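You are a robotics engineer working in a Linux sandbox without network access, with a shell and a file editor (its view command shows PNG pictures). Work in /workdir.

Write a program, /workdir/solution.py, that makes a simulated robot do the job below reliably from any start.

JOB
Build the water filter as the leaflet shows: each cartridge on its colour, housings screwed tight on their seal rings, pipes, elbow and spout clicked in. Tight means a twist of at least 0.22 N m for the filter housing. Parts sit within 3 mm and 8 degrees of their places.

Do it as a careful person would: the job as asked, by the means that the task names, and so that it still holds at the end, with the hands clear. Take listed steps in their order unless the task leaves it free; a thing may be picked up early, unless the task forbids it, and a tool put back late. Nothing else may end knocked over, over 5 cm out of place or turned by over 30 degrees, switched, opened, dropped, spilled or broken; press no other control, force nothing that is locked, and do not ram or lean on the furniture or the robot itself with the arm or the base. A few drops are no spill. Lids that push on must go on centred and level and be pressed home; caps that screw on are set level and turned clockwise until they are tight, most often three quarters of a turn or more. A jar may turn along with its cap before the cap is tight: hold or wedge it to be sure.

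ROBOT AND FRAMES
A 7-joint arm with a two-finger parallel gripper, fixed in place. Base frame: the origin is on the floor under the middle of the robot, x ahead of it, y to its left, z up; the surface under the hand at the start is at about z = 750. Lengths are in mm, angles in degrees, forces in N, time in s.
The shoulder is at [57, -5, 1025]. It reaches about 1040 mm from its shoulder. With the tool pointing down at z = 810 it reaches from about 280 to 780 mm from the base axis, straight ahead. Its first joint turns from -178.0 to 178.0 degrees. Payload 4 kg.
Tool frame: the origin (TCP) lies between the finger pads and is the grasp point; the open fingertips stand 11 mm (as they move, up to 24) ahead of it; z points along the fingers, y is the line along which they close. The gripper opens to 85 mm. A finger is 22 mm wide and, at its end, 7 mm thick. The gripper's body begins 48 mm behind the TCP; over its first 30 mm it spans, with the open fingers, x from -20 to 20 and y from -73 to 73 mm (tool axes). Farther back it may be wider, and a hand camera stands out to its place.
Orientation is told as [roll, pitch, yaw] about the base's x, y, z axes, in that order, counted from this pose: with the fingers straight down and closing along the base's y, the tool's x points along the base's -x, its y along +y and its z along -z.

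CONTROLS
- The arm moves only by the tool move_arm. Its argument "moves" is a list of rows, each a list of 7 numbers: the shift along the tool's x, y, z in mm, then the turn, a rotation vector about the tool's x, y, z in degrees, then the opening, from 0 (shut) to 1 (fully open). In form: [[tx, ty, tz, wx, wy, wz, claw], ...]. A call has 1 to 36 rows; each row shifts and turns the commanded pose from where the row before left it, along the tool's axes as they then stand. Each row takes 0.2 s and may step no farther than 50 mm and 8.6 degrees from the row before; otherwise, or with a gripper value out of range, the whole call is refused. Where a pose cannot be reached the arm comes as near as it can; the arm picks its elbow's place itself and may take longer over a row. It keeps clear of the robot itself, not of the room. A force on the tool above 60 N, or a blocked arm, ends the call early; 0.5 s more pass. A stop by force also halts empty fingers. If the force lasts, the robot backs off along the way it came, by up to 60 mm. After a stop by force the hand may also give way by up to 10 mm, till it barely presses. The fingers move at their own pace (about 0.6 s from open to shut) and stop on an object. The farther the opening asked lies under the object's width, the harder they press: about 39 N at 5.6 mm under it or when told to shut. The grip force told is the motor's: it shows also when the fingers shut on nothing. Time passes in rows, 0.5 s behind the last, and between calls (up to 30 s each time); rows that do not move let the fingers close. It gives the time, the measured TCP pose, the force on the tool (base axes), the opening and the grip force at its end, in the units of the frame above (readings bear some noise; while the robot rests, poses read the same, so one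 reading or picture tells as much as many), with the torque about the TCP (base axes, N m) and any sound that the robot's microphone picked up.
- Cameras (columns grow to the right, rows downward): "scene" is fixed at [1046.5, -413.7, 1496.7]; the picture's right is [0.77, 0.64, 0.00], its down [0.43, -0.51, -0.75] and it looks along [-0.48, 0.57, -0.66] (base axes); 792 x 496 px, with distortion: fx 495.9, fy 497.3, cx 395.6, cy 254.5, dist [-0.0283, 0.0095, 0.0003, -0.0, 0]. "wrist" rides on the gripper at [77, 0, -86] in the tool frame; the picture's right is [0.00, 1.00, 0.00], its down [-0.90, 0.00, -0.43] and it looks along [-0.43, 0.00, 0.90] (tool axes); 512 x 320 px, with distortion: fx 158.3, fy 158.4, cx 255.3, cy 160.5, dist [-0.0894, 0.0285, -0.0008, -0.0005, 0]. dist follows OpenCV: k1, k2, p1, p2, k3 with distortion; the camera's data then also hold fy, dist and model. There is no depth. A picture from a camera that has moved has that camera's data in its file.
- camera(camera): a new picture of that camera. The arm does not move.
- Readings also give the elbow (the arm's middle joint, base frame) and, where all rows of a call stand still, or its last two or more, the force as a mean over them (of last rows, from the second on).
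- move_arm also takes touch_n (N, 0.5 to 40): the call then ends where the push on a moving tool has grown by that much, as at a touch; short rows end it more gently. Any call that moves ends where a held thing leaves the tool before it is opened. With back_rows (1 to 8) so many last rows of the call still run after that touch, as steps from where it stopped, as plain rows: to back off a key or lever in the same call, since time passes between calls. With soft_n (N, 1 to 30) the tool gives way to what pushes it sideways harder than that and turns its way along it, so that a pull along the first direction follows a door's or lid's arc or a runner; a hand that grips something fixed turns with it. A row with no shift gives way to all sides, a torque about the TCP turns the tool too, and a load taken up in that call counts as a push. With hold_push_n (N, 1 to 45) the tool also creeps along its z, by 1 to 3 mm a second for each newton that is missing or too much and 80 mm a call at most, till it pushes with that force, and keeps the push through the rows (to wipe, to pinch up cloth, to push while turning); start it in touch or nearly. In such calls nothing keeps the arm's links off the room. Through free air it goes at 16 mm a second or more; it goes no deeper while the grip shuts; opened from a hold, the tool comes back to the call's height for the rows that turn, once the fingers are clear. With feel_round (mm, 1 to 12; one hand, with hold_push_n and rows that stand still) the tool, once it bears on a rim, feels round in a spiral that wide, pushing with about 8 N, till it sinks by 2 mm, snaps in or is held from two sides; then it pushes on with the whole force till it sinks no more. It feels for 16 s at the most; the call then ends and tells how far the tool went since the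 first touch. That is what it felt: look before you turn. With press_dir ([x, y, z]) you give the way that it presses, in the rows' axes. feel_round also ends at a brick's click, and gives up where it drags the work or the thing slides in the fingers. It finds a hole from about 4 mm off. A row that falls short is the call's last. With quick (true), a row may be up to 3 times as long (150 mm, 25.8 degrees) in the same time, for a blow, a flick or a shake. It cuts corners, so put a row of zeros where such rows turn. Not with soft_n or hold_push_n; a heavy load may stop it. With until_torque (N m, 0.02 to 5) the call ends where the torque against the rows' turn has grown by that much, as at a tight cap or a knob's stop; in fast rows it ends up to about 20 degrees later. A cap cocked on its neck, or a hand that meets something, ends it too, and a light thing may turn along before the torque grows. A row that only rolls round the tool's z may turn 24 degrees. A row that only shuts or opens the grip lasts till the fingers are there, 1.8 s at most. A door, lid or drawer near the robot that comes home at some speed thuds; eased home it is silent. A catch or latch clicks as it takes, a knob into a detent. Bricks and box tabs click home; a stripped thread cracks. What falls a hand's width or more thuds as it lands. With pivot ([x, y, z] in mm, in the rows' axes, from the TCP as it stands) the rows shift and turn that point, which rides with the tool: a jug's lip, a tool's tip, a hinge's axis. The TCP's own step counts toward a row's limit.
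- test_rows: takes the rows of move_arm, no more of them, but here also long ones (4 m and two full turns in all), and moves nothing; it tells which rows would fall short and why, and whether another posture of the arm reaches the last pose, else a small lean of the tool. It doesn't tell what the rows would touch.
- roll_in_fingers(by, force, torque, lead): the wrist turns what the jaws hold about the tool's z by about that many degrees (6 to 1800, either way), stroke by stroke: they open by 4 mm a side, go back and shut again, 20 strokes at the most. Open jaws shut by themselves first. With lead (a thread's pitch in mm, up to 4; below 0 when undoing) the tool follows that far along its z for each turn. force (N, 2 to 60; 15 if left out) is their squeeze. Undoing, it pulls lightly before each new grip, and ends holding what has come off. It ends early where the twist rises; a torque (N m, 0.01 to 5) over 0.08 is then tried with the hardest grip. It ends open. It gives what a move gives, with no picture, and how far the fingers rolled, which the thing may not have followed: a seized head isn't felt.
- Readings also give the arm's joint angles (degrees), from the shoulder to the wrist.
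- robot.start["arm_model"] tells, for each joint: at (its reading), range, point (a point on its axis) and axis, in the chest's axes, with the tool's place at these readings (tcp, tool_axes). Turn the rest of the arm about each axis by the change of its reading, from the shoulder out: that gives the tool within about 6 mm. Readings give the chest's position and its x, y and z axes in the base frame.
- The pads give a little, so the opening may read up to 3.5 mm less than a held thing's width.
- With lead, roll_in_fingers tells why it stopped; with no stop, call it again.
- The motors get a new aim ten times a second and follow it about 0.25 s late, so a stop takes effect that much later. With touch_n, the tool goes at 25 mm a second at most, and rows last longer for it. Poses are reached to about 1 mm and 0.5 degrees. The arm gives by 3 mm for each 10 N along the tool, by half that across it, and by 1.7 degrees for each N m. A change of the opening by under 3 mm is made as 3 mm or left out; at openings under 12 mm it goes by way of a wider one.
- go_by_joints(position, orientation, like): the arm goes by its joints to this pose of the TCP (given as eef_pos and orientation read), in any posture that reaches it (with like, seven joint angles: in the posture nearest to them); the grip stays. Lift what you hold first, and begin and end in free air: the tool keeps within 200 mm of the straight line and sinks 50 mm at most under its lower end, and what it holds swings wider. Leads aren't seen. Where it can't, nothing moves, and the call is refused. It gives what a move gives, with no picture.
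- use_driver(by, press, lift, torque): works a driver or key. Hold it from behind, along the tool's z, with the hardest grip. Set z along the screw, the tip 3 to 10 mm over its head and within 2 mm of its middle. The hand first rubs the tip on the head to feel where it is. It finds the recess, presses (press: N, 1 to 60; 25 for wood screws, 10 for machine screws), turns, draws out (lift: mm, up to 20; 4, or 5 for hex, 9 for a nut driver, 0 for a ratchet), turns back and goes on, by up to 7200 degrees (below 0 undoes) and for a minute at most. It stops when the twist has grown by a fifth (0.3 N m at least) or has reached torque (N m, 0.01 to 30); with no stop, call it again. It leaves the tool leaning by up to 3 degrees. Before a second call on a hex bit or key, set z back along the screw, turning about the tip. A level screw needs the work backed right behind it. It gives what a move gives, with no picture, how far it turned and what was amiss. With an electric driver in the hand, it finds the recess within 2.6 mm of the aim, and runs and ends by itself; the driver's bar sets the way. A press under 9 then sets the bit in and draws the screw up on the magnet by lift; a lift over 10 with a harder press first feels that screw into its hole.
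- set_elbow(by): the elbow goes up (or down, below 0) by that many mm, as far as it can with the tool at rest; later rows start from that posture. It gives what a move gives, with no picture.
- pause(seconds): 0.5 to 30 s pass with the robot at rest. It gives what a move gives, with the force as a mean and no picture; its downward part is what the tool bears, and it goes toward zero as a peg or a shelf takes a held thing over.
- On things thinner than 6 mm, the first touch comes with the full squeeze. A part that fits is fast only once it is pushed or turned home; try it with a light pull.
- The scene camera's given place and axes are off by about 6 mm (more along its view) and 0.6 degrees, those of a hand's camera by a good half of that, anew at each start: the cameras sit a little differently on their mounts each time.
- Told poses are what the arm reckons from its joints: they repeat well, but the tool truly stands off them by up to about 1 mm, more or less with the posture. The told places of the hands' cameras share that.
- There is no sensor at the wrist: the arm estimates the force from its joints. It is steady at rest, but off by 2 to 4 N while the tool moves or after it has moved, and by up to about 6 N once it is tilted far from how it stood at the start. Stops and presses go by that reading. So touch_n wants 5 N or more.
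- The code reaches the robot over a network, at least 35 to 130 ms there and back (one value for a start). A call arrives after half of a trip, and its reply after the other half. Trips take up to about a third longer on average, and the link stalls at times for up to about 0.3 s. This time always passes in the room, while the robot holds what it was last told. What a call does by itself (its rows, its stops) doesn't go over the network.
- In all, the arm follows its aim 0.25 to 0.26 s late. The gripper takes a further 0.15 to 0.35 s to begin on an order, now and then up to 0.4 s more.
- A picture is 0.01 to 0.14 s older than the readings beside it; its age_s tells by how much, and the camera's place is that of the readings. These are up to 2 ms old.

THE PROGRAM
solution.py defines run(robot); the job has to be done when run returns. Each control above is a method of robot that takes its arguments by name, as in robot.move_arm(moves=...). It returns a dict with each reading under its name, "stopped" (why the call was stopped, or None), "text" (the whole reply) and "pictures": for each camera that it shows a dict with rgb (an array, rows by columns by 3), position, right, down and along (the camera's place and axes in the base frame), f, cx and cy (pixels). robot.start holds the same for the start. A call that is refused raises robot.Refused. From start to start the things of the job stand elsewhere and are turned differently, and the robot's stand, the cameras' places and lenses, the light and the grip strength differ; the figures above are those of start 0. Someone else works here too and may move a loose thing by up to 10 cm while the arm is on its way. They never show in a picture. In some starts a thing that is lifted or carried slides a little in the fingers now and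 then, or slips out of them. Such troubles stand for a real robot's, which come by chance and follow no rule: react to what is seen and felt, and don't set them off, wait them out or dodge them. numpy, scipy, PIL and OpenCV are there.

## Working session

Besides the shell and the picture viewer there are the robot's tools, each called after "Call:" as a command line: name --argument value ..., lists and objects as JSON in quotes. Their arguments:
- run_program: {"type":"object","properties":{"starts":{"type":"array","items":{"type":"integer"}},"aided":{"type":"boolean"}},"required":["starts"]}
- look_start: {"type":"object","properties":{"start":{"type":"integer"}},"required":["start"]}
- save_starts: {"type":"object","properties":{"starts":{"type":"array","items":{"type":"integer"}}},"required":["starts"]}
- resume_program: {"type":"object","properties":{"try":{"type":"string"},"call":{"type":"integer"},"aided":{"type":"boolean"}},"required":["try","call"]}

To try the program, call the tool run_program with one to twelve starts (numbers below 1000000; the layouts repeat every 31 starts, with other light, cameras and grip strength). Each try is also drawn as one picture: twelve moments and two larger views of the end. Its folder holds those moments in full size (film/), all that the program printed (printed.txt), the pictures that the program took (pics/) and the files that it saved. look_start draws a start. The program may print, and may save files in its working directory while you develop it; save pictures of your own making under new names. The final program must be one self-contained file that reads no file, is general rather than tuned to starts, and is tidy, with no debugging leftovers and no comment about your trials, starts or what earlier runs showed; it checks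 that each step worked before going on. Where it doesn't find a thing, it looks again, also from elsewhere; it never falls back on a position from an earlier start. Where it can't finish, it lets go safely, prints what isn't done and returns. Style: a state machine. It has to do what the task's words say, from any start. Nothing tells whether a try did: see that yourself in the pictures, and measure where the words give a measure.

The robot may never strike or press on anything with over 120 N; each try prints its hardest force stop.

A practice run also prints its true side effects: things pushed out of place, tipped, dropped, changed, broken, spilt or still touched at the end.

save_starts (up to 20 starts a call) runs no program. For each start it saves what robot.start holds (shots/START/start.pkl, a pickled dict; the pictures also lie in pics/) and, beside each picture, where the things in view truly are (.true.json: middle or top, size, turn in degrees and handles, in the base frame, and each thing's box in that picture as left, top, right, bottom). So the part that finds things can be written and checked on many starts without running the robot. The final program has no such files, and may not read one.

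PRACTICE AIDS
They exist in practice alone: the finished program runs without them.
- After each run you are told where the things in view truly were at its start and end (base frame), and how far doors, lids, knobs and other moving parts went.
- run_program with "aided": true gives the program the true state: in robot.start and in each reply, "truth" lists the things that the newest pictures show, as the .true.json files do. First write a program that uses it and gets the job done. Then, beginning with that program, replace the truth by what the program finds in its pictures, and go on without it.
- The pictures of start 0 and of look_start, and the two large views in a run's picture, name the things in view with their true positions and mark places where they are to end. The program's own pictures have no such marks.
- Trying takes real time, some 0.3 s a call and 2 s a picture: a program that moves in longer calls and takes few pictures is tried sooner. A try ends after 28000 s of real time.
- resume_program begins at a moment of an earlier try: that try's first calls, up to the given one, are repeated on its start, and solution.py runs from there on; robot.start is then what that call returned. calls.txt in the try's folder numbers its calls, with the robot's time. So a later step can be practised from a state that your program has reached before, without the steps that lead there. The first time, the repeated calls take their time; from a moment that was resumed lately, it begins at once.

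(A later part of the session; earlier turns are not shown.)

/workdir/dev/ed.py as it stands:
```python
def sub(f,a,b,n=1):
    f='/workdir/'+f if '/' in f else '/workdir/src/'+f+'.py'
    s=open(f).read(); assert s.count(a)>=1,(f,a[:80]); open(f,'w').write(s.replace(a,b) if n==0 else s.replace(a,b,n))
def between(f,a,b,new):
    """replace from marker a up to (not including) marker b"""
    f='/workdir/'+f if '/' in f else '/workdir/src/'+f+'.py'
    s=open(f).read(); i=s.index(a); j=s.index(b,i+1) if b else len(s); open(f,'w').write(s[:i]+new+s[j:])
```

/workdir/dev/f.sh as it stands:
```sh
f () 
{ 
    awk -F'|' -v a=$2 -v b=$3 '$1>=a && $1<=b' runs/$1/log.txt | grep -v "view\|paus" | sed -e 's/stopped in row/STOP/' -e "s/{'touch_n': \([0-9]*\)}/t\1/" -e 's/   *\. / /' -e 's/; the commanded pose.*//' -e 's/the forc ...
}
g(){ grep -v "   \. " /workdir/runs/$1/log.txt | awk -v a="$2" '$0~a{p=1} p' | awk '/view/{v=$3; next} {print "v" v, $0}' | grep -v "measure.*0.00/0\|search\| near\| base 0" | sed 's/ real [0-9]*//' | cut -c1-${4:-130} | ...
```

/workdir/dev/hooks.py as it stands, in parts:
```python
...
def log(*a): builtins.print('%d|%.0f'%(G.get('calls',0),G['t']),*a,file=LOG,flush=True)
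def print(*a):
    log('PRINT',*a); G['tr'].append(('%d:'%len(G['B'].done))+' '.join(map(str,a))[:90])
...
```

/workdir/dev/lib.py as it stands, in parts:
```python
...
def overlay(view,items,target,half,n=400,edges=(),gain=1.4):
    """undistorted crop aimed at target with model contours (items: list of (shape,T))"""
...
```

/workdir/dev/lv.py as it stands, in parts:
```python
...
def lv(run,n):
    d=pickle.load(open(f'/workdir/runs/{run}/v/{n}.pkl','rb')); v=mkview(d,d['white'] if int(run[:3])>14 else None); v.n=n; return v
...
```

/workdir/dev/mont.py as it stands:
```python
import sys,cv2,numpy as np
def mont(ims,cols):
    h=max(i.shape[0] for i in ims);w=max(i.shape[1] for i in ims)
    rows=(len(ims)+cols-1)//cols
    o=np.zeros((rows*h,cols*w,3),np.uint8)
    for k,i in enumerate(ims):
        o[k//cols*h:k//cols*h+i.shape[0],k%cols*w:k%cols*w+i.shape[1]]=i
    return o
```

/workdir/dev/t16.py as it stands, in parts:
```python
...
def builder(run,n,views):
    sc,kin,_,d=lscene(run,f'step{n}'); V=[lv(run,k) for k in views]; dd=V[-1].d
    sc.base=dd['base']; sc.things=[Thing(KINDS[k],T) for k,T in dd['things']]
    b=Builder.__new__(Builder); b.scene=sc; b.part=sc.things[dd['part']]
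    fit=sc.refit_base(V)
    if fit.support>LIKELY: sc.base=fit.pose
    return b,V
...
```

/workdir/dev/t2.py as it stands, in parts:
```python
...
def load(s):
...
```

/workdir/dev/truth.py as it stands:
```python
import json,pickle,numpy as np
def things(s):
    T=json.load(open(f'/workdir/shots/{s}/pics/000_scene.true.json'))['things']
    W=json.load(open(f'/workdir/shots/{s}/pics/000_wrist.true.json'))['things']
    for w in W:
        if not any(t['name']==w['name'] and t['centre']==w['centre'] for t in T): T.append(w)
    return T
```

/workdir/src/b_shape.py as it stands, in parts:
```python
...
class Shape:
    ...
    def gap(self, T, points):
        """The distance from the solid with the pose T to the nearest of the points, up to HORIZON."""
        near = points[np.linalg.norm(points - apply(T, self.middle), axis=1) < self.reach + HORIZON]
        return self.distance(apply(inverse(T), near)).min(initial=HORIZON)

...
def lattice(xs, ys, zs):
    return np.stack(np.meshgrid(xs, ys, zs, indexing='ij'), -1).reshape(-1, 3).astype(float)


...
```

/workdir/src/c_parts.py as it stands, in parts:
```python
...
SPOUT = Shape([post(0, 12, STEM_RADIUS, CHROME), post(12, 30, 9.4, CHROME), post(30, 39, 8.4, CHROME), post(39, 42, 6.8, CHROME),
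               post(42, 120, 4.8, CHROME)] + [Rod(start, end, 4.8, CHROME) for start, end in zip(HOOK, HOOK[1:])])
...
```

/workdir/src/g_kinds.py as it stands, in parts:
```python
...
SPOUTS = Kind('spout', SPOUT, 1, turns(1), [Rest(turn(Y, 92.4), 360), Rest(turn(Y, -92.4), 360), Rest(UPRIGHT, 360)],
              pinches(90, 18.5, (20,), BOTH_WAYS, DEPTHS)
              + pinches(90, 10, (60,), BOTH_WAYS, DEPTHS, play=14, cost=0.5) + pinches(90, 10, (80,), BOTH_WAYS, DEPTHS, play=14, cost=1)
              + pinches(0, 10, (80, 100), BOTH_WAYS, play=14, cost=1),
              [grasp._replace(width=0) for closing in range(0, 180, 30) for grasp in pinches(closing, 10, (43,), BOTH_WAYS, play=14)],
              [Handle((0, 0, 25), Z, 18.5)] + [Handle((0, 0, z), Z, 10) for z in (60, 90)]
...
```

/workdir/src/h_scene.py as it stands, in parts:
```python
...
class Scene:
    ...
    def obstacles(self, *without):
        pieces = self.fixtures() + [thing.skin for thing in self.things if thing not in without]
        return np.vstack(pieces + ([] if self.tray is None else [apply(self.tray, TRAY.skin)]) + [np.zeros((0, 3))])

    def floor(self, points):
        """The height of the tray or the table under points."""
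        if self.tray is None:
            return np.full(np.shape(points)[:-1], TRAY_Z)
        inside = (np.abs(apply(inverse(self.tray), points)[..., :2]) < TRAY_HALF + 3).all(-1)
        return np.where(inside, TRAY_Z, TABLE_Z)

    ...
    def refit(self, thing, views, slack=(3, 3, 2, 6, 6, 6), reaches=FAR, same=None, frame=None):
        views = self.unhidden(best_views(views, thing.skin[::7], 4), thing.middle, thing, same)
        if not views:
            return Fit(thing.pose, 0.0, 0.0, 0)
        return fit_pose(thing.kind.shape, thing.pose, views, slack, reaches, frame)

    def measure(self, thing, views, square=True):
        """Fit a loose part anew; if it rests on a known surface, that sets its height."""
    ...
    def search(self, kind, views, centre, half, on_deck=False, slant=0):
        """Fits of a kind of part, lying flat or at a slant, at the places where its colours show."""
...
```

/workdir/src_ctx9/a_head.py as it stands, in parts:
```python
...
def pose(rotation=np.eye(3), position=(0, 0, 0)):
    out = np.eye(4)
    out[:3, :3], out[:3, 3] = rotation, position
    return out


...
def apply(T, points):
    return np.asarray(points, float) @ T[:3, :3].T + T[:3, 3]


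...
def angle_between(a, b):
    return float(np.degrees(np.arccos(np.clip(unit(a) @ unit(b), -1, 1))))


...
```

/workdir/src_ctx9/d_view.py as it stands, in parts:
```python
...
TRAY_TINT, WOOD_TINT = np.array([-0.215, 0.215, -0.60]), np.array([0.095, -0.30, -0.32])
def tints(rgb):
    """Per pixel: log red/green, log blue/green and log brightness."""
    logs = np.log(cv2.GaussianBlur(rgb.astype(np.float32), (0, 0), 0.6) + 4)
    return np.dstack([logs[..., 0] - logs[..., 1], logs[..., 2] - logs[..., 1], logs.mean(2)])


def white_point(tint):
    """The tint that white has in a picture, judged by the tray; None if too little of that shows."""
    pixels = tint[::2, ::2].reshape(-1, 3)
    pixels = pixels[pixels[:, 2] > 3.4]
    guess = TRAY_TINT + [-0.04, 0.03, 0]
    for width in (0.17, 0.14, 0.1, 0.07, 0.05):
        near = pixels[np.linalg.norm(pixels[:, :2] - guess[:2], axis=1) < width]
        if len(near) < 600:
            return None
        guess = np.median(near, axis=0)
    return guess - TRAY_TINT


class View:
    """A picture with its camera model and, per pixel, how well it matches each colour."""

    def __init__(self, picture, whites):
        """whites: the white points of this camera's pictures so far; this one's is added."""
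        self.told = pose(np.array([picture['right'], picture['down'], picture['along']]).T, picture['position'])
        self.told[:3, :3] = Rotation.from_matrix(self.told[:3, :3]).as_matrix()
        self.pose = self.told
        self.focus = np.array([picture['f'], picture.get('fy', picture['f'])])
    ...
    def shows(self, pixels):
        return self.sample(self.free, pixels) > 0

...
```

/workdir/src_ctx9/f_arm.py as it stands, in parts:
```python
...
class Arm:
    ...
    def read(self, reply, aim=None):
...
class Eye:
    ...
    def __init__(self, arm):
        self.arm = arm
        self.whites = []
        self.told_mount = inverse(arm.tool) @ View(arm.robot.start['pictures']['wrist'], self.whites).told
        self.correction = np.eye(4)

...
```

```bash
cd /workdir; . dev/f.sh; awk -F'|' '$1<=75' runs/025_start3110/log.txt | grep -v "paus\|  view" | cut -c1-200 | head -50
```

```text
0|0 FIND_KIT 0  real 0
2|9    . go_b 0  p [405.0 144.3 1100.1] F [1.4 -1.0 -0.5] Mz -0.02 w 85.2   
5|15    . move 19  p [615.2 175.0 931.3] F [-0.4 -2.1 0.8] Mz -0.01 w 85.2   
8|20    . move 17  p [540.9 192.7 930.6] F [0.9 -1.1 0.2] Mz 0.00 w 85.2   
11|26    . move 17  p [461.8 164.8 915.9] F [0.9 -2.2 -2.3] Mz 0.08 w 85.2   
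14|30    . move 14  p [584.3 252.6 931.2] F [-0.3 -0.3 -2.7] Mz -0.04 w 85.2   
17|33    . move 5  p [584.4 189.8 961.8] F [-0.2 -0.1 -1.8] Mz -0.12 w 85.2   
20|45    . move 32  p [0.7 -82.9 944.5] F [-0.3 -0.8 -1.0] Mz 0.00 w 85.2 stopped in row 32: the arm was blocked (arm near the robot's body); the commanded pose is now the measured one  ["out of reach
21|46    . move 2  p [1.0 -82.9 994.7] F [0.0 -1.4 -1.6] Mz -0.04 w 85.2   
21|46 PRINT FIND_KIT: a move ended early: out of reach
21|46 RECOVER 0  real 136
22|48    . move 3  p [2.0 -94.2 1017.0] F [0.7 -1.5 -0.8] Mz -0.03 w 85.2   
22|48 FIND_KIT 0  real 137
24|57    . go_b 0  p [405.3 144.4 1100.0] F [0.0 -0.4 -1.6] Mz -0.01 w 85.2   
27|62    . move 10  p [369.9 -217.0 1099.1] F [2.0 -0.1 -1.3] Mz 0.03 w 85.2   
30|67    . move 17  p [153.2 403.5 1098.7] F [1.0 -0.9 -1.5] Mz 0.02 w 85.2   
33|71    . move 10  p [405.2 143.9 1098.4] F [0.7 0.7 -1.2] Mz -0.03 w 85.2   
36|81    . move 30  p [264.0 314.2 928.9] F [0.0 0.1 -0.1] Mz 0.12 w 85.2   
39|86    . move 17  p [192.6 285.8 930.7] F [0.5 0.6 -0.2] Mz -0.02 w 85.2   
42|91    . move 14  p [173.7 256.6 913.8] F [0.6 1.2 -2.1] Mz -0.06 w 85.2   
45|96    . move 17  p [190.9 359.6 929.7] F [2.0 -0.6 -1.2] Mz 0.08 w 85.2   
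48|100    . move 7  p [229.7 308.2 961.8] F [0.2 2.1 0.0] Mz 0.11 w 85.2   
51|108    . move 24  p [197.6 343.6 969.6] F [0.4 -0.1 -0.8] Mz 0.08 w 85.2   
54|110    . move 5  p [317.1 466.4 968.6] F [1.3 -0.8 0.6] Mz 0.06 w 85.2   
57|113    . move 5  p [429.7 352.2 970.7] F [0.3 1.0 -0.5] Mz 0.01 w 85.2   
60|117    . move 5  p [309.3 233.1 969.4] F [1.4 -0.6 -1.1] Mz -0.04 w 85.2   
63|119    . move 4  p [423.2 123.8 969.5] F [1.4 -1.0 0.4] Mz -0.05 w 85.2   
66|122    . move 5  p [545.6 240.1 969.5] F [-1.6 0.5 -1.4] Mz 0.13 w 85.2   
69|125    . move 5  p [662.9 127.2 969.1] F [0.1 0.2 -0.7] Mz -0.01 w 85.2   
72|128    . move 6  p [542.2 13.5 968.9] F [-0.4 -0.7 -1.1] Mz 0.03 w 85.2   
75|131    . move 6  p [663.2 -101.6 969.7] F [1.3 -0.5 0.2] Mz 0.01 w 85.2   
```

```bash
cd /workdir; . dev/f.sh; for s in 3103 3104; do echo == $s; g 025_start$s "NEXT_STEP 0" 200 120 | grep -v " base \|measure [^s]\|atseat 0.[012]" | grep -B14 -A1 -m1 "PRINT" ; done
```

```text
== 3103
v20 71|145 SET_DOWN 0 spout
v21 73|146  inhand 0.90/61    [0.0 0.2 0.1 0.0 0.3 0.3]
v21 83|158 LOCATE 0 spout
v23 90|168  measure spout 0.79/265 moved [0.1 0.1 -0.4] at [857.3 12.7 765.1] up [-1.0, 0.03, -0.05]
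v23 90|168 PLAN 0 spout
v23 90|168  plan spout seat yaw 105 cost 8.3 w18 gc1.1 lean 33>59 r 890>700
v23 90|168 PICK 0 spout
v24 96|185  measure spout 0.67/437 moved [-0.6 -0.2 0.2] at [856.7 12.5 765.3] up [-1.0, 0.0, -0.07]
v24 101|194 CARRY 0 spout
v25 103|195  inhand 0.52/87 loose 0.52   [-0.0 -0.0 0.0 0.0 0.0 0.0]
v25 106|206 SEAT 0 spout
v26 108|207  inhand 0.39/88 loose 0.39   [-0.0 -0.0 0.0 0.0 0.0 0.0]
v27 111|210  inhand 0.48/87 loose 0.48   [-0.0 -0.0 0.0 0.0 0.0 0.0]
v27 128|236 CHECK 0 spout
v29 134|244 PRINT CHECK: the spout is not in its seat
v29 134|244 RECOVER 0 spout
== 3104
v 49|71 NEXT_STEP 0 spout
v 49|71 LOCATE 0 spout
v18 56|100  measure spout 0.72/318 moved [-0.8 1.1 0.3] at [592.7 -11.7 767.9] up [-1.0, 0.07, 0.04]
v18 56|100 PLAN 0 spout
v18 56|100  plan spout seat yaw 105 cost 7.9 w18 gc1.1 lean 28>59 r 594>666
v18 56|100 PICK 0 spout
v19 62|124  measure spout 0.69/474 moved [0.2 -0.6 0.4] at [592.9 -12.3 768.3] up [-1.0, 0.05, 0.01]
v19 67|132 CARRY 0 spout
v20 69|133  inhand 0.52/90 loose 0.52   [0.0 -0.0 -0.0 0.0 0.0 0.0]
v20 73|150 SEAT 0 spout
v21 75|151  inhand 0.25/89 loose 0.44   [0.0 -0.0 -0.0 0.0 0.0 0.0]
v22 78|153  inhand 0.34/91 loose 0.52   [0.0 -0.0 -0.0 0.0 0.0 0.0]
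v22 92|176 CHECK 0 spout
v24 98|185 PRINT CHECK: the spout is not in its seat
v24 98|185 RECOVER 0 spout
```

```bash
cd /workdir; . dev/f.sh; f 025_start3103 112 128 100; f 025_start3104 79 92 100; cat > /tmp/t.py <<'EOF'
exec(open('/workdir/dev/lv.py').read().split("if __name__")[0])
ims=[]
for run,ns in (('025_start3103',(25,27)),('025_start3104',(20,22))):
    for n in ns:
        v=lv(run,n); T=v.tool@v.d['load'][1]; ims.append(overlay(v,[],apply(T,(0,0,12)),45,n=330,gain=1.3)); ims.append(overlay(v,[(SPOUT,T)],apply(T,(0,0,12)),45,n=330,gain=1.3))
cv2.imwrite('dev/z.png',mont(ims,4))
EOF
python3 /tmp/t.py; ls runs/025_start3110/pics | head -5
```

```text
112 move 2 t9 p [696.5 68.9 837.9] F [-1.8 1.1 -0.6] Mz -0.25 w 17.7   
114 move 3  p [696.3 69.0 835.4] F [-1.4 -0.2 -0.7] Mz -0.13 w 17.7   
115 move 3  p [696.5 69.0 832.3] F [-1.6 -0.3 -0.4] Mz -0.13 w 17.7   
116 move 3  p [697.2 68.4 831.2] F [-1.4 -0.8 3.1] Mz -0.16 w 17.7   
117 move 3  p [697.0 68.1 830.6] F [-2.5 -0.7 7.7] Mz -0.20 w 17.7   
118 move 3  p [696.9 68.2 829.9] F [-1.4 -0.3 9.6] Mz -0.19 w 17.7   
119 move 16  p [696.9 68.5 829.5] F [0.1 -0.3 7.2] Mz -0.10 w 17.7   
120 move 3  p [696.9 68.4 829.4] F [-1.7 -0.9 11.2] Mz -0.07 w 17.7   
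121 move 16  p [697.4 68.8 829.0] F [-1.6 -1.6 11.7] Mz 0.01 w 17.7   
122 move 3  p [697.4 68.8 828.8] F [-1.9 -1.1 15.1] Mz 0.01 w 17.7   
123 move 3  p [697.3 68.8 828.6] F [-0.8 -0.2 18.8] Mz 0.01 w 17.7   
124 move 3  p [697.1 69.2 828.3] F [-2.0 -0.1 21.3] Mz -0.06 w 17.7   
125 move 3  p [692.2 60.9 812.1] F [-2.8 -4.5 12.0] Mz -0.02 w 0.0 STOP 3: the held thing left the t
126 move 4  p [697.1 60.4 817.0] F [-2.1 0.3 0.5] Mz -0.18 w 0.0   
127 move 1  p [697.1 60.3 818.1] F [-3.0 0.8 0.5] Mz -0.26 w 20.1   
128 move 4  p [678.7 26.0 840.3] F [-2.3 1.0 0.5] Mz -0.25 w 20.1   
128 CHECK 0 spout real 563
79 move 2 t9 p [655.2 121.4 838.5] F [0.8 -2.3 -1.8] Mz 0.40 w 19.7   
81 move 3  p [655.0 121.4 835.2] F [0.0 -2.8 -0.4] Mz 0.37 w 19.7   
82 move 3  p [655.2 121.3 832.7] F [1.0 -2.3 -0.1] Mz 0.47 w 19.7   
83 move 3  p [655.2 121.2 832.5] F [-0.6 -3.5 4.3] Mz 0.48 w 19.7   
84 move 3  p [654.8 120.8 832.2] F [2.1 -3.7 6.9] Mz 0.50 w 19.7   
85 move 3  p [654.5 120.3 831.8] F [1.0 -4.5 11.2] Mz 0.54 w 19.1   
86 move 16  p [654.4 119.7 830.3] F [-0.7 -5.1 9.4] Mz 0.28 w 18.3   
87 move 16  p [654.0 120.1 828.4] F [-0.3 -4.6 6.4] Mz 0.15 w 17.7   
88 move 3  p [654.0 120.0 828.2] F [-1.7 -5.3 10.7] Mz 0.18 w 17.7   
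89 move 3  p [651.6 117.5 818.6] F [-1.4 -6.0 5.1] Mz 0.31 w 0.0 STOP 3: the held thing left the too
90 move 3  p [654.3 117.4 822.0] F [0.3 -1.4 -1.0] Mz 0.12 w 0.0   
91 move 1  p [654.3 117.4 822.0] F [0.4 -1.4 -1.0] Mz 0.11 w 20.0   
92 move 4  p [634.5 83.3 844.2] F [0.8 -2.2 -0.9] Mz 0.16 w 20.0   
92 CHECK 0 spout real 485
000_scene.json
000_scene.png
000_wrist.json
000_wrist.png
001_scene.json
```

View /workdir/dev/z.png

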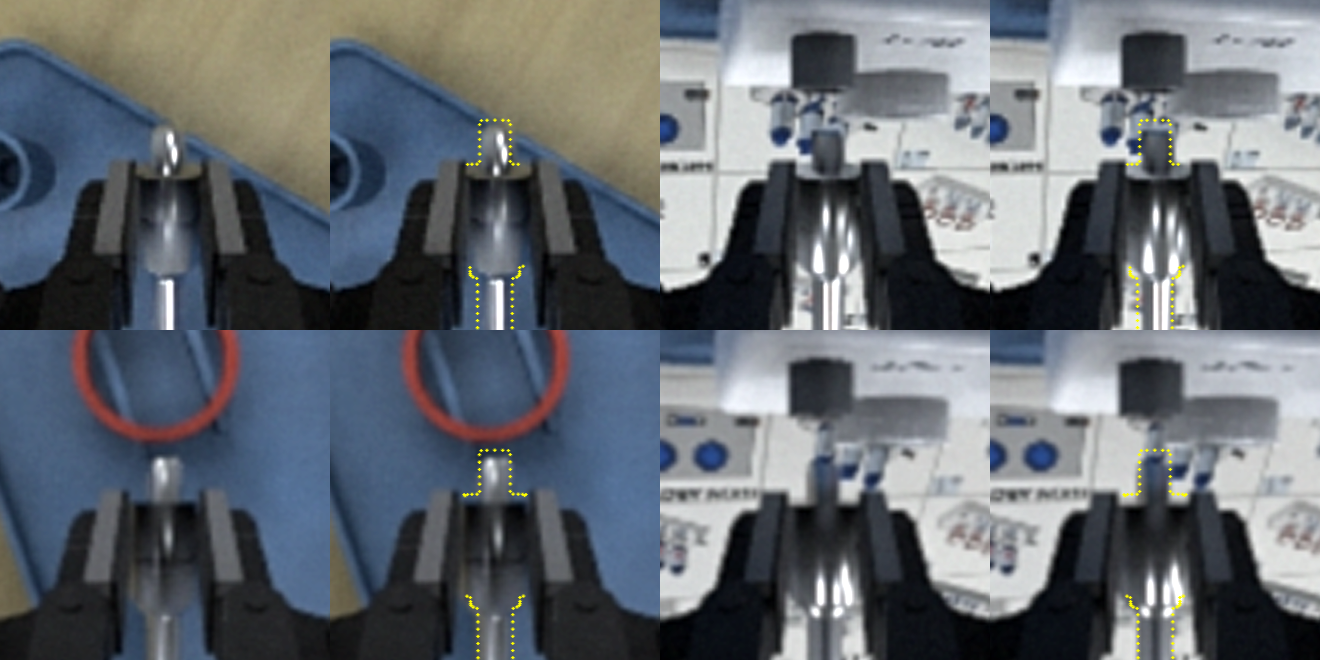

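```bash
cd /workdir; cat src/d_w_search.py | sed -n 1,101p; cat dev/t6.py; python3 - <<'EOF'
import cv2,numpy as np
a=cv2.imread('/workdir/runs/025_start3110/pics/001_scene.png'); import glob
fs=sorted(glob.glob('/workdir/runs/025_start3110/pics/*wrist.png'))
b=np.vstack([cv2.imread(fs[1]),cv2.imread(fs[3])])
a=np.vstack([a,np.zeros((640-496,792,3),np.uint8)])
cv2.imwrite('/workdir/dev/z.png',np.hstack([a,b]))
EOF
```

```text
# ---------------------------------------------------------------------------------------------- searching

Marks = namedtuple('Marks', 'points colour wanted weight', defaults=[1.0])
Guess = namedtuple('Guess', 'score pose')


class Evidence:
    """How well the views agree that a colour is at the places of a level grid, at any height."""

    LEVEL, COARSE = 6.0, 4

    def __init__(self, views, centre, half, step=3.0, unseen=()):
        """unseen: for some colours, the evidence at places that no view shows; it is none for the others."""
        self.views, self.step, self.unseen = views, step, dict(unseen)
        self.cells = int(np.ceil(2 * half / step / self.COARSE))
        self.size = self.cells * self.COARSE
        self.corner = np.asarray(centre)[:2] - step * (self.size - 1) / 2
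        self.known = {}

    def layer(self, colour, level):
        if (colour, level) not in self.known:
            ticks = (np.arange(self.cells) * self.COARSE + (self.COARSE - 1) / 2) * self.step
            points = lattice(ticks + self.corner[0], ticks + self.corner[1], [level * self.LEVEL]).reshape(self.cells, -1, 3)
            total, weight = np.zeros((2, self.size, self.size), np.float32)
            for view in self.views:
                nearness = (300 / np.linalg.norm(points - view.pose[:3, 3], axis=2)) ** 4
                fine = cv2.resize(np.dstack([view.project(points), nearness]).astype(np.float32), (self.size, self.size))
                trust = fine[..., 2] * view.shows(fine[..., :2])
                total += trust * view.sample(view.match[colour], fine[..., :2])
                weight += trust
            self.known[colour, level] = (total + 1e-3 * self.unseen.get(colour, 0)) / (weight + 1e-3)
        return self.known[colour, level]

    def scores(self, pattern, yaw):
        """How well a pattern of marks, turned by yaw, fits with its origin at each place of the grid."""
        score = np.ones((self.size, self.size), np.float32)
        for marks in pattern:
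            total = np.zeros_like(score)
            points = apply(turn(Z, yaw), marks.points) / [self.step, self.step, self.LEVEL]
            for i, j, level in np.rint(points).astype(int):
                to, source = (tuple(slice(max(0, k), max(0, self.size + min(0, k))) for k in (sign * i, sign * j)) for sign in (-1, 1))
                total[to] += self.layer(marks.colour, level)[source]
            share = np.clip(total / len(points), 0, 1)
            score *= (share if marks.wanted else 1 - share) ** marks.weight
        return score

    def search(self, pattern, yaws, count=1, apart=20.0):
        """The best guesses, some way apart, for the pattern's pose."""
        best, best_yaw = np.zeros((2, self.size, self.size), np.float32)
        for yaw in yaws:
            score = self.scores(pattern, yaw)
            best_yaw[score > best] = yaw
            best = np.maximum(best, score)
        guesses = []
        for _ in range(count):
            i, j = np.unravel_index(best.argmax(), best.shape)
            place = shift(*(self.corner + self.step * np.array([i, j])), 0) @ turn(Z, best_yaw[i, j])
            guesses.append(Guess(float(best[i, j]), place))
            cv2.circle(best, (int(j), int(i)), int(apart / self.step), 0, -1)
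        return guesses


def thinned(points, count):
    """A few of the points, spread out evenly."""
    chosen, gap = [], np.linalg.norm(points - points.mean(0), axis=1)
    for _ in range(min(count, len(points))):
        chosen.append(points[gap.argmax()])
        gap = np.minimum(gap, np.linalg.norm(points - chosen[-1], axis=1)) if len(chosen) > 1 else np.linalg.norm(points - chosen[0], axis=1)
    return np.array(chosen)


def pattern_of(shape, rest, around):
    """Marks for a shape that rests in a pose: its colours within it, and another colour round it."""
    cores = {}
    for rod, core in zip(shape.rods, shape.cores):
        if rod.colour != CLEAR and not (shape is HOUSING and rod.bore):
            cores.setdefault(rod.colour, []).append(apply(rest, core))
    pattern = [Marks(thinned(np.vstack(lines), 20), colour, True) for colour, lines in cores.items()]
    main = max(pattern, key=lambda marks: len(marks.points))
    ticks = np.arange(-shape.reach - 15, shape.reach + 15, 2.0)
    plane = lattice(ticks, ticks, [np.median(main.points[:, 2])])
    gap = KDTree(apply(rest, shape.skin)[:, :2]).query(plane[:, :2])[0]
    outside = shape.distance(apply(inverse(rest), plane)) > 0
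    border = thinned(plane[(gap > 8) & (gap < 11) & outside], 20)
    sides = np.array_split(border[np.argsort(np.arctan2(border[:, 1], border[:, 0]))], 4)
    return pattern + [Marks(side, around, True, 0.25) for side in sides]


def resting(shape, orientation, floor):
    """The shape's pose when it rests in an orientation on a floor, with its middle over the origin."""
    lowest = apply(orientation, shape.skin)[:, 2].min()
    return shift(*-apply(orientation, shape.middle)[:2], floor - lowest) @ orientation


def best_views(views, points, count):
    """The views that show most of the points, from nearest by."""
    shares = {view: view.shows(view.project(points[None])).mean() for view in views}
    showing = [view for view in views if shares[view] > 0.25]
    return sorted(showing, key=lambda view: np.linalg.norm(view.pose[:3, 3] - points.mean(0)) / np.sqrt(shares[view]))[:count]


# offline: first survey of logged runs against the truth.  t6.py run ...
exec(open('/workdir/dev/lv.py').read().split("if __name__")[0])
for r in sys.argv[1:]:
    s=int(r.split('start')[1])%31
    V=[lv(r,n) for n in range(2,17)]; sc,kin,_,d=lscene(r,'step0')
    for v in V: v.pose=v.told@d['correction']; v.tool=v.told@inverse(d['told_mount']); mask_hand(v,v.tool,v.width)
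    sc.things=[]; t0=time.time(); sc.find_missing(V,sc.tray[:3,3],600)
    C=np.array([t['centre'] for t in things(s)],float)
    print(r,'%.0fs'%(time.time()-t0),'missing',[k.name for k in KINDS if sc.missing(k)],'off',[(t.kind.name,t.middle) for t in sc.things if np.linalg.norm(C-t.middle,axis=1).min()>5])
```

View /workdir/dev/z.png

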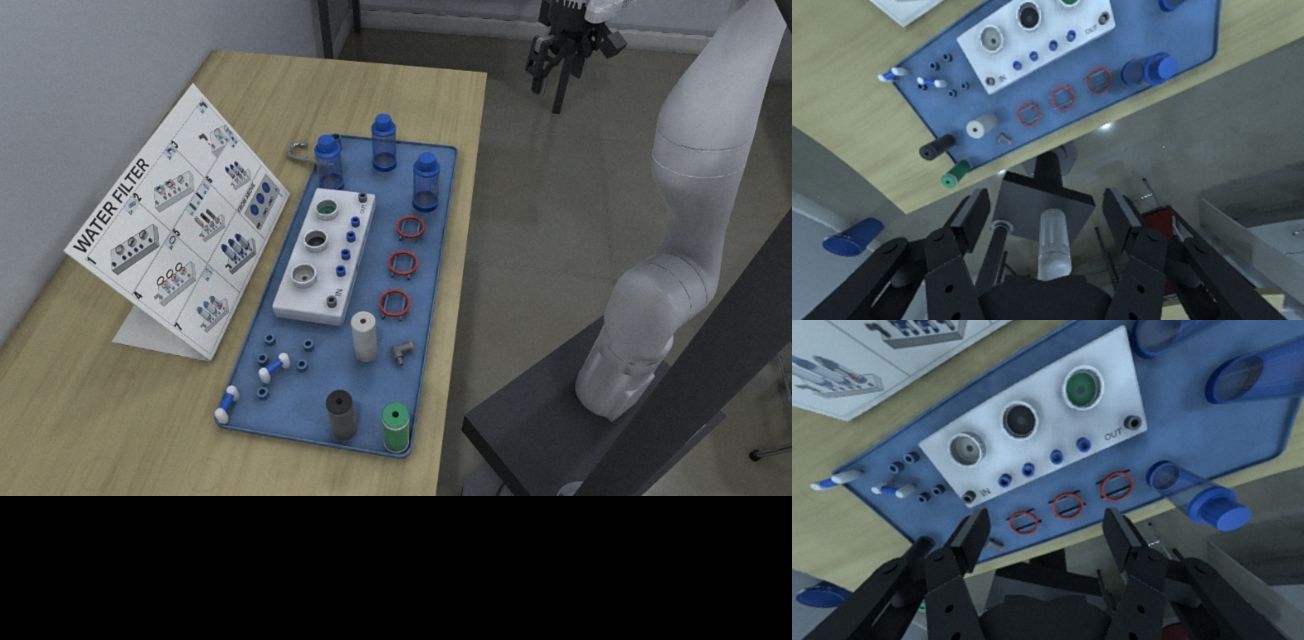

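```bash
cd /workdir; cat > /tmp/t.py <<'EOF'
exec(open('/workdir/dev/lib.py').read())
def pic(f):
    d=json.load(open(f[:-4]+'.json')); d['rgb']=cv2.imread(f)[:,:,::-1].copy(); return d
fs=sorted(glob.glob('/workdir/runs/025_start3110/pics/*.png'))[:10]
for f in fs:
    t=tints(pic(f)['rgb']); print(f[-13:],white_point(t))
f=fs[3]; t=tints(pic(f)['rgb']); print('tray',np.median(t[60:75,400:420].reshape(-1,3),0)-TRAY_TINT,'wood',np.median(t[20:40,440:480].reshape(-1,3),0)-WOOD_TINT,'white',np.median(t[55:60,185:195].reshape(-1,3),0))
import pickle
for d in sorted(glob.glob('/workdir/runs/02[2-5]*/v/step0.pkl')): print(pickle.load(open(d,'rb'))['white'],end=' ')
EOF
python3 /tmp/t.py
```

```text
000_scene.png [-0.05  0.08  5.19]
000_wrist.png [ 0.09 -0.21  5.02]
001_scene.png [-0.05  0.08  5.19]
005_wrist.png [ 0.05 -0.09  4.82]
009_wrist.png [ 0.07 -0.13  5.73]
013_wrist.png [ 0.06 -0.1   5.6 ]
017_wrist.png [ 0.06 -0.11  5.7 ]
021_wrist.png [ 0.07 -0.12  5.75]
024_wrist.png [ 0.06 -0.11  5.7 ]
030_scene.png [-0.05  0.08  5.2 ]
tray [ 0.13 -0.33  5.35] wood [-0.17  0.14  5.22] white [-0.15  0.11  5.31]
[-0.07  0.05  4.9 ] [-0.08  0.06  4.98] [-0.08  0.09  4.82] [-0.03  0.01  4.79] [-0.06  0.06  5.21] [-0.05  0.06  4.92] [-0.05  0.01  4.98] [-0.06  0.05  4.86] [-0.06  0.01  4.74] [-0.04  0.03  4.84] [-0.05  0.07  5.07] [-0.01  0.03  4.96] [-0.08  0.01  4.8 ] [-0.04 -0.02  4.89] [-0.04 -0.01  4.88] [-0.01 -0.03  4.84] [-0.06  0.02  4.98] [-0.01  0.01  5.08] [-0.04  0.02  5.07] [-0.01 -0.06  5.07] [-0.05  0.03  4.95] [-0.08  0.02  4.94] [-0.04  0.04  4.79] [-0.03  0.04  4.93] [-0.03  0.    4.91] [-0.04  0.04  4.81] [-0.   -0.05  4.88] 
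```

```bash
cd /workdir; python3 - <<'EOF'
exec(open('/workdir/dev/ed.py').read())
between('d_view',"def white_point(tint):","class View:",'''def white_point(tint):
    """The tint that white has in a picture, judged by the tray; None if too little of that shows.

    Whatever the colour cast, the hues of the tray, the table and white things lie the same way to each other.
    """
    pixels = tint[::2, ::2].reshape(-1, 3)
    pixels = pixels[pixels[:, 2] > 3.4]
    hues, casts = KDTree(pixels[::4, :2]), lattice(*[np.linspace(-0.3, 0.3, 31)] * 2, [0])[:, :2]
    counts = [hues.query_ball_point(casts + hue, 0.04, return_length=True) for hue in (TRAY_TINT[:2], WOOD_TINT[:2], (0, 0))]
    likelihood = np.log(np.array(counts) + 15).T @ [1.5, 1, 1] - (casts ** 2).sum(1) / 0.2 ** 2
    guess = TRAY_TINT[:2] + casts[likelihood.argmax()]
    for width in (0.1, 0.07, 0.05):
        near = pixels[np.linalg.norm(pixels[:, :2] - guess[:2], axis=1) < width]
        if len(near) < 600:
            return None
        guess = np.median(near, axis=0)
    return guess - TRAY_TINT


''')
sub('f_arm',"View(arm.robot.start['pictures']['wrist'], self.whites).told","View(arm.robot.start['pictures']['wrist'], []).told")
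EOF
cat > dev/t17.py <<'EOF'
# white point on logged pictures, also with added casts
exec(open('/workdir/dev/lib.py').read())
import os
rng=np.random.default_rng(0); bad=0; N=0; t0=time.time()
for d in sorted(glob.glob('/workdir/runs/02[2-5]*')):
    ref=np.array([-0.15,0.11,5]) if '3110' in d else pickle.load(open(d+'/v/step0.pkl','rb'))['white']
    n=len(glob.glob(d+'/v/[0-9]*.pkl')); o=''
    for k in [1,1,1,1,2,3,4,5,6,7,16]+list(rng.integers(17,n,8)):
        rgb=pickle.load(open(f'{d}/v/{k}.pkl','rb'))['rgb']; c=rng.uniform(-.12,.12,2)
        w=white_point(tints(np.clip(rgb*np.exp([c[0],0,c[1]]),0,255))); N+=1
        if w is None: o+=f' {k}:None'
        elif np.abs(w[:2]-c-ref[:2]).max()>0.05: o+=f' {k}:{(w[:2]-c-ref[:2]).round(2)}'; bad+=1
    if o: print(d[-13:],o)
print(bad,N,(time.time()-t0)/N)
W=[]
for s in range(31):
    st=pickle.load(open(f'/workdir/shots/{s}/start.pkl','rb')); rgb=np.array(st['pictures']['scene']['rgb']); w0=white_point(tints(rgb)); W.append(w0)
    for k in range(4):
        c=rng.uniform(-.1,.1,2); w=white_point(tints(np.clip(rgb*np.exp([c[0],0,c[1]]),0,255)))
        if w is None or w0 is None or np.abs(w[:2]-c-w0[:2]).max()>0.05: print('scene',s,w0,c,w)
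W=np.array([w for w in W if w is not None]); print(len(W),W.min(0),W.max(0))
EOF
python3 dev/t17.py
```

```text
0 532 0.016818630067925704
31 [-0.15 -0.05  4.79] [-0.   0.1  5.1]
```

```bash
cd /workdir; cat > dev/t18.py <<'EOF'
# spout: fits at LOCATE and PICK against the truth
exec(open('/workdir/dev/t16.py').read().split("if __name__=='__main__':\n    for run")[0])
seen=set()
for f in sorted(glob.glob('/workdir/runs/02[0-9]*/log.txt')):
    run=f.split('/')[3]; s=int(run.split('start')[1])%31
    L=[l for l in open(f).read().split('\n') if '   . ' not in l]
    i=next((k for k,l in enumerate(L) if re.search(r'LOCATE \d+ spout',l)),None)
    if i is None or s==5: continue
    n=int(L[i].split()[2]); vs=[int(l.split()[-1]) for l in L[i:i+12] if ' view ' in l][:2]
    try: b,V=builder(run,n,vs)
    except Exception as e: continue
    if b.part.kind is not SPOUTS: continue
    tr=[t for t in things(s) if 'spout' in t['name']][0]; sc=b.scene
    free=sc.refit(b.part,V); m=sc.measure(b.part,V)
    e=lambda T:(apply(T,SPOUT.middle)-tr['centre']).round(1)
    print(run[:3],'L%d'%s,'free',e(free.pose),'%.0f'%(angle_between(free.pose[:3,2],Z)),'meas',e(m.pose)[2],'%.0f'%(angle_between(m.pose[:3,2],Z)),'true tilt',tr['tilt'],'gap %.1f floor %.1f'%(SPOUT.gap(m.pose,sc.obstacles(b.part)),(lambda k:(k[:,2]-sc.floor(k)).min())(apply(m.pose,SPOUT.skin))),'%.2f %.2f'%(free.support,m.support))
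EOF
python3 dev/t18.py
```

```text
021 L3 free [ 2.2 -2.5  2.6] 93 meas 2.6 93 true tilt 93 gap -0.5 floor 2.0 0.81 0.81
022 L0 free [1.8 1.6 0.5] 84 meas -0.0 84 true tilt 85 gap 2.4 floor 0.0 0.78 0.78
022 L14 free [ 1.1  2.7 -0.5] 86 meas -1.7 86 true tilt 87 gap 1.1 floor 0.1 0.57 0.61
022 L24 free [1.9 0.7 1.3] 92 meas 0.2 92 true tilt 94 gap 4.6 floor 0.0 0.73 0.75
023 L1 free [-0.6  1.3 -0.4] 83 meas -1.3 83 true tilt 84 gap 0.8 floor 0.0 0.81 0.82
023 L3 free [ 3.  -0.4  1.7] 93 meas 1.7 93 true tilt 93 gap 4.1 floor 1.1 0.76 0.76
023 L8 free [ 0.9 -0.7  2.5] 90 meas 2.5 90 true tilt 88 gap 2.3 floor 4.7 0.67 0.67
023 L9 free [-0.  -0.7  1.5] 93 meas 2.0 93 true tilt 90 gap 3.1 floor -0.0 0.70 0.70
023 L16 free [-0.1 -2.4  3.3] 95 meas 3.3 95 true tilt 93 gap 2.4 floor -0.0 0.71 0.71
023 L17 free [ 1.7  0.8 -0.5] 84 meas -0.8 84 true tilt 84 gap 1.6 floor 0.0 0.73 0.74
023 L21 free [-2.6 -0.8  1.5] 92 meas 1.1 92 true tilt 91 gap 2.4 floor 0.0 0.68 0.68
023 L26 free [1.5 0.3 0.5] 95 meas 1.2 95 true tilt 94 gap 3.9 floor -0.0 0.70 0.70
024 L2 free [ 0.1 -2.2  0.9] 91 meas 1.9 91 true tilt 93 gap 6.6 floor 0.0 0.67 0.69
024 L3 free [ 0.9 -1.   2.3] 93 meas 2.3 93 true tilt 93 gap 3.5 floor 2.5 0.73 0.73
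024 L4 free [-1.5  1.8  1.2] 88 meas -0.8 88 true tilt 89 gap 1.6 floor -0.0 0.77 0.77
024 L7 free [-0.1  1.6 -0.4] 89 meas -0.4 89 true tilt 89 gap 0.9 floor 1.8 0.81 0.81
024 L10 free [-2.   0.1  0.6] 100 meas 1.9 101 true tilt 99 gap 4.3 floor -0.2 0.62 0.62
024 L11 free [-2.1 -1.1  2.4] 94 meas 2.4 94 true tilt 93 gap 3.5 floor 1.9 0.73 0.73
024 L12 free [0.8 1.3 0.4] 87 meas -0.9 87 true tilt 87 gap 1.2 floor 0.1 0.65 0.66
024 L13 free [ 0.4  3.  -0.4] 86 meas 0.5 86 true tilt 88 gap 5.4 floor 0.1 0.78 0.78
025 L1 free [-1.5  0.5  0.5] 83 meas -1.9 83 true tilt 84 gap 1.0 floor -0.0 0.72 0.73
025 L2 free [-0.3 -1.9  1. ] 93 meas 0.6 93 true tilt 93 gap 2.9 floor 0.0 0.72 0.72
025 L3 free [ 1.3 -0.4  2.5] 93 meas 2.5 93 true tilt 93 gap -0.3 floor 2.0 0.72 0.72
025 L4 free [-2.3  1.3  2. ] 88 meas 2.0 88 true tilt 89 gap 2.3 floor 3.3 0.72 0.72
025 L22 free [ 1.2 -0.1  1.2] 89 meas 1.2 89 true tilt 90 gap 2.3 floor 6.5 0.58 0.58
025 L16 free [-0.1 -1.4  3.3] 94 meas 3.3 94 true tilt 93 gap 1.3 floor 1.6 0.73 0.73
```

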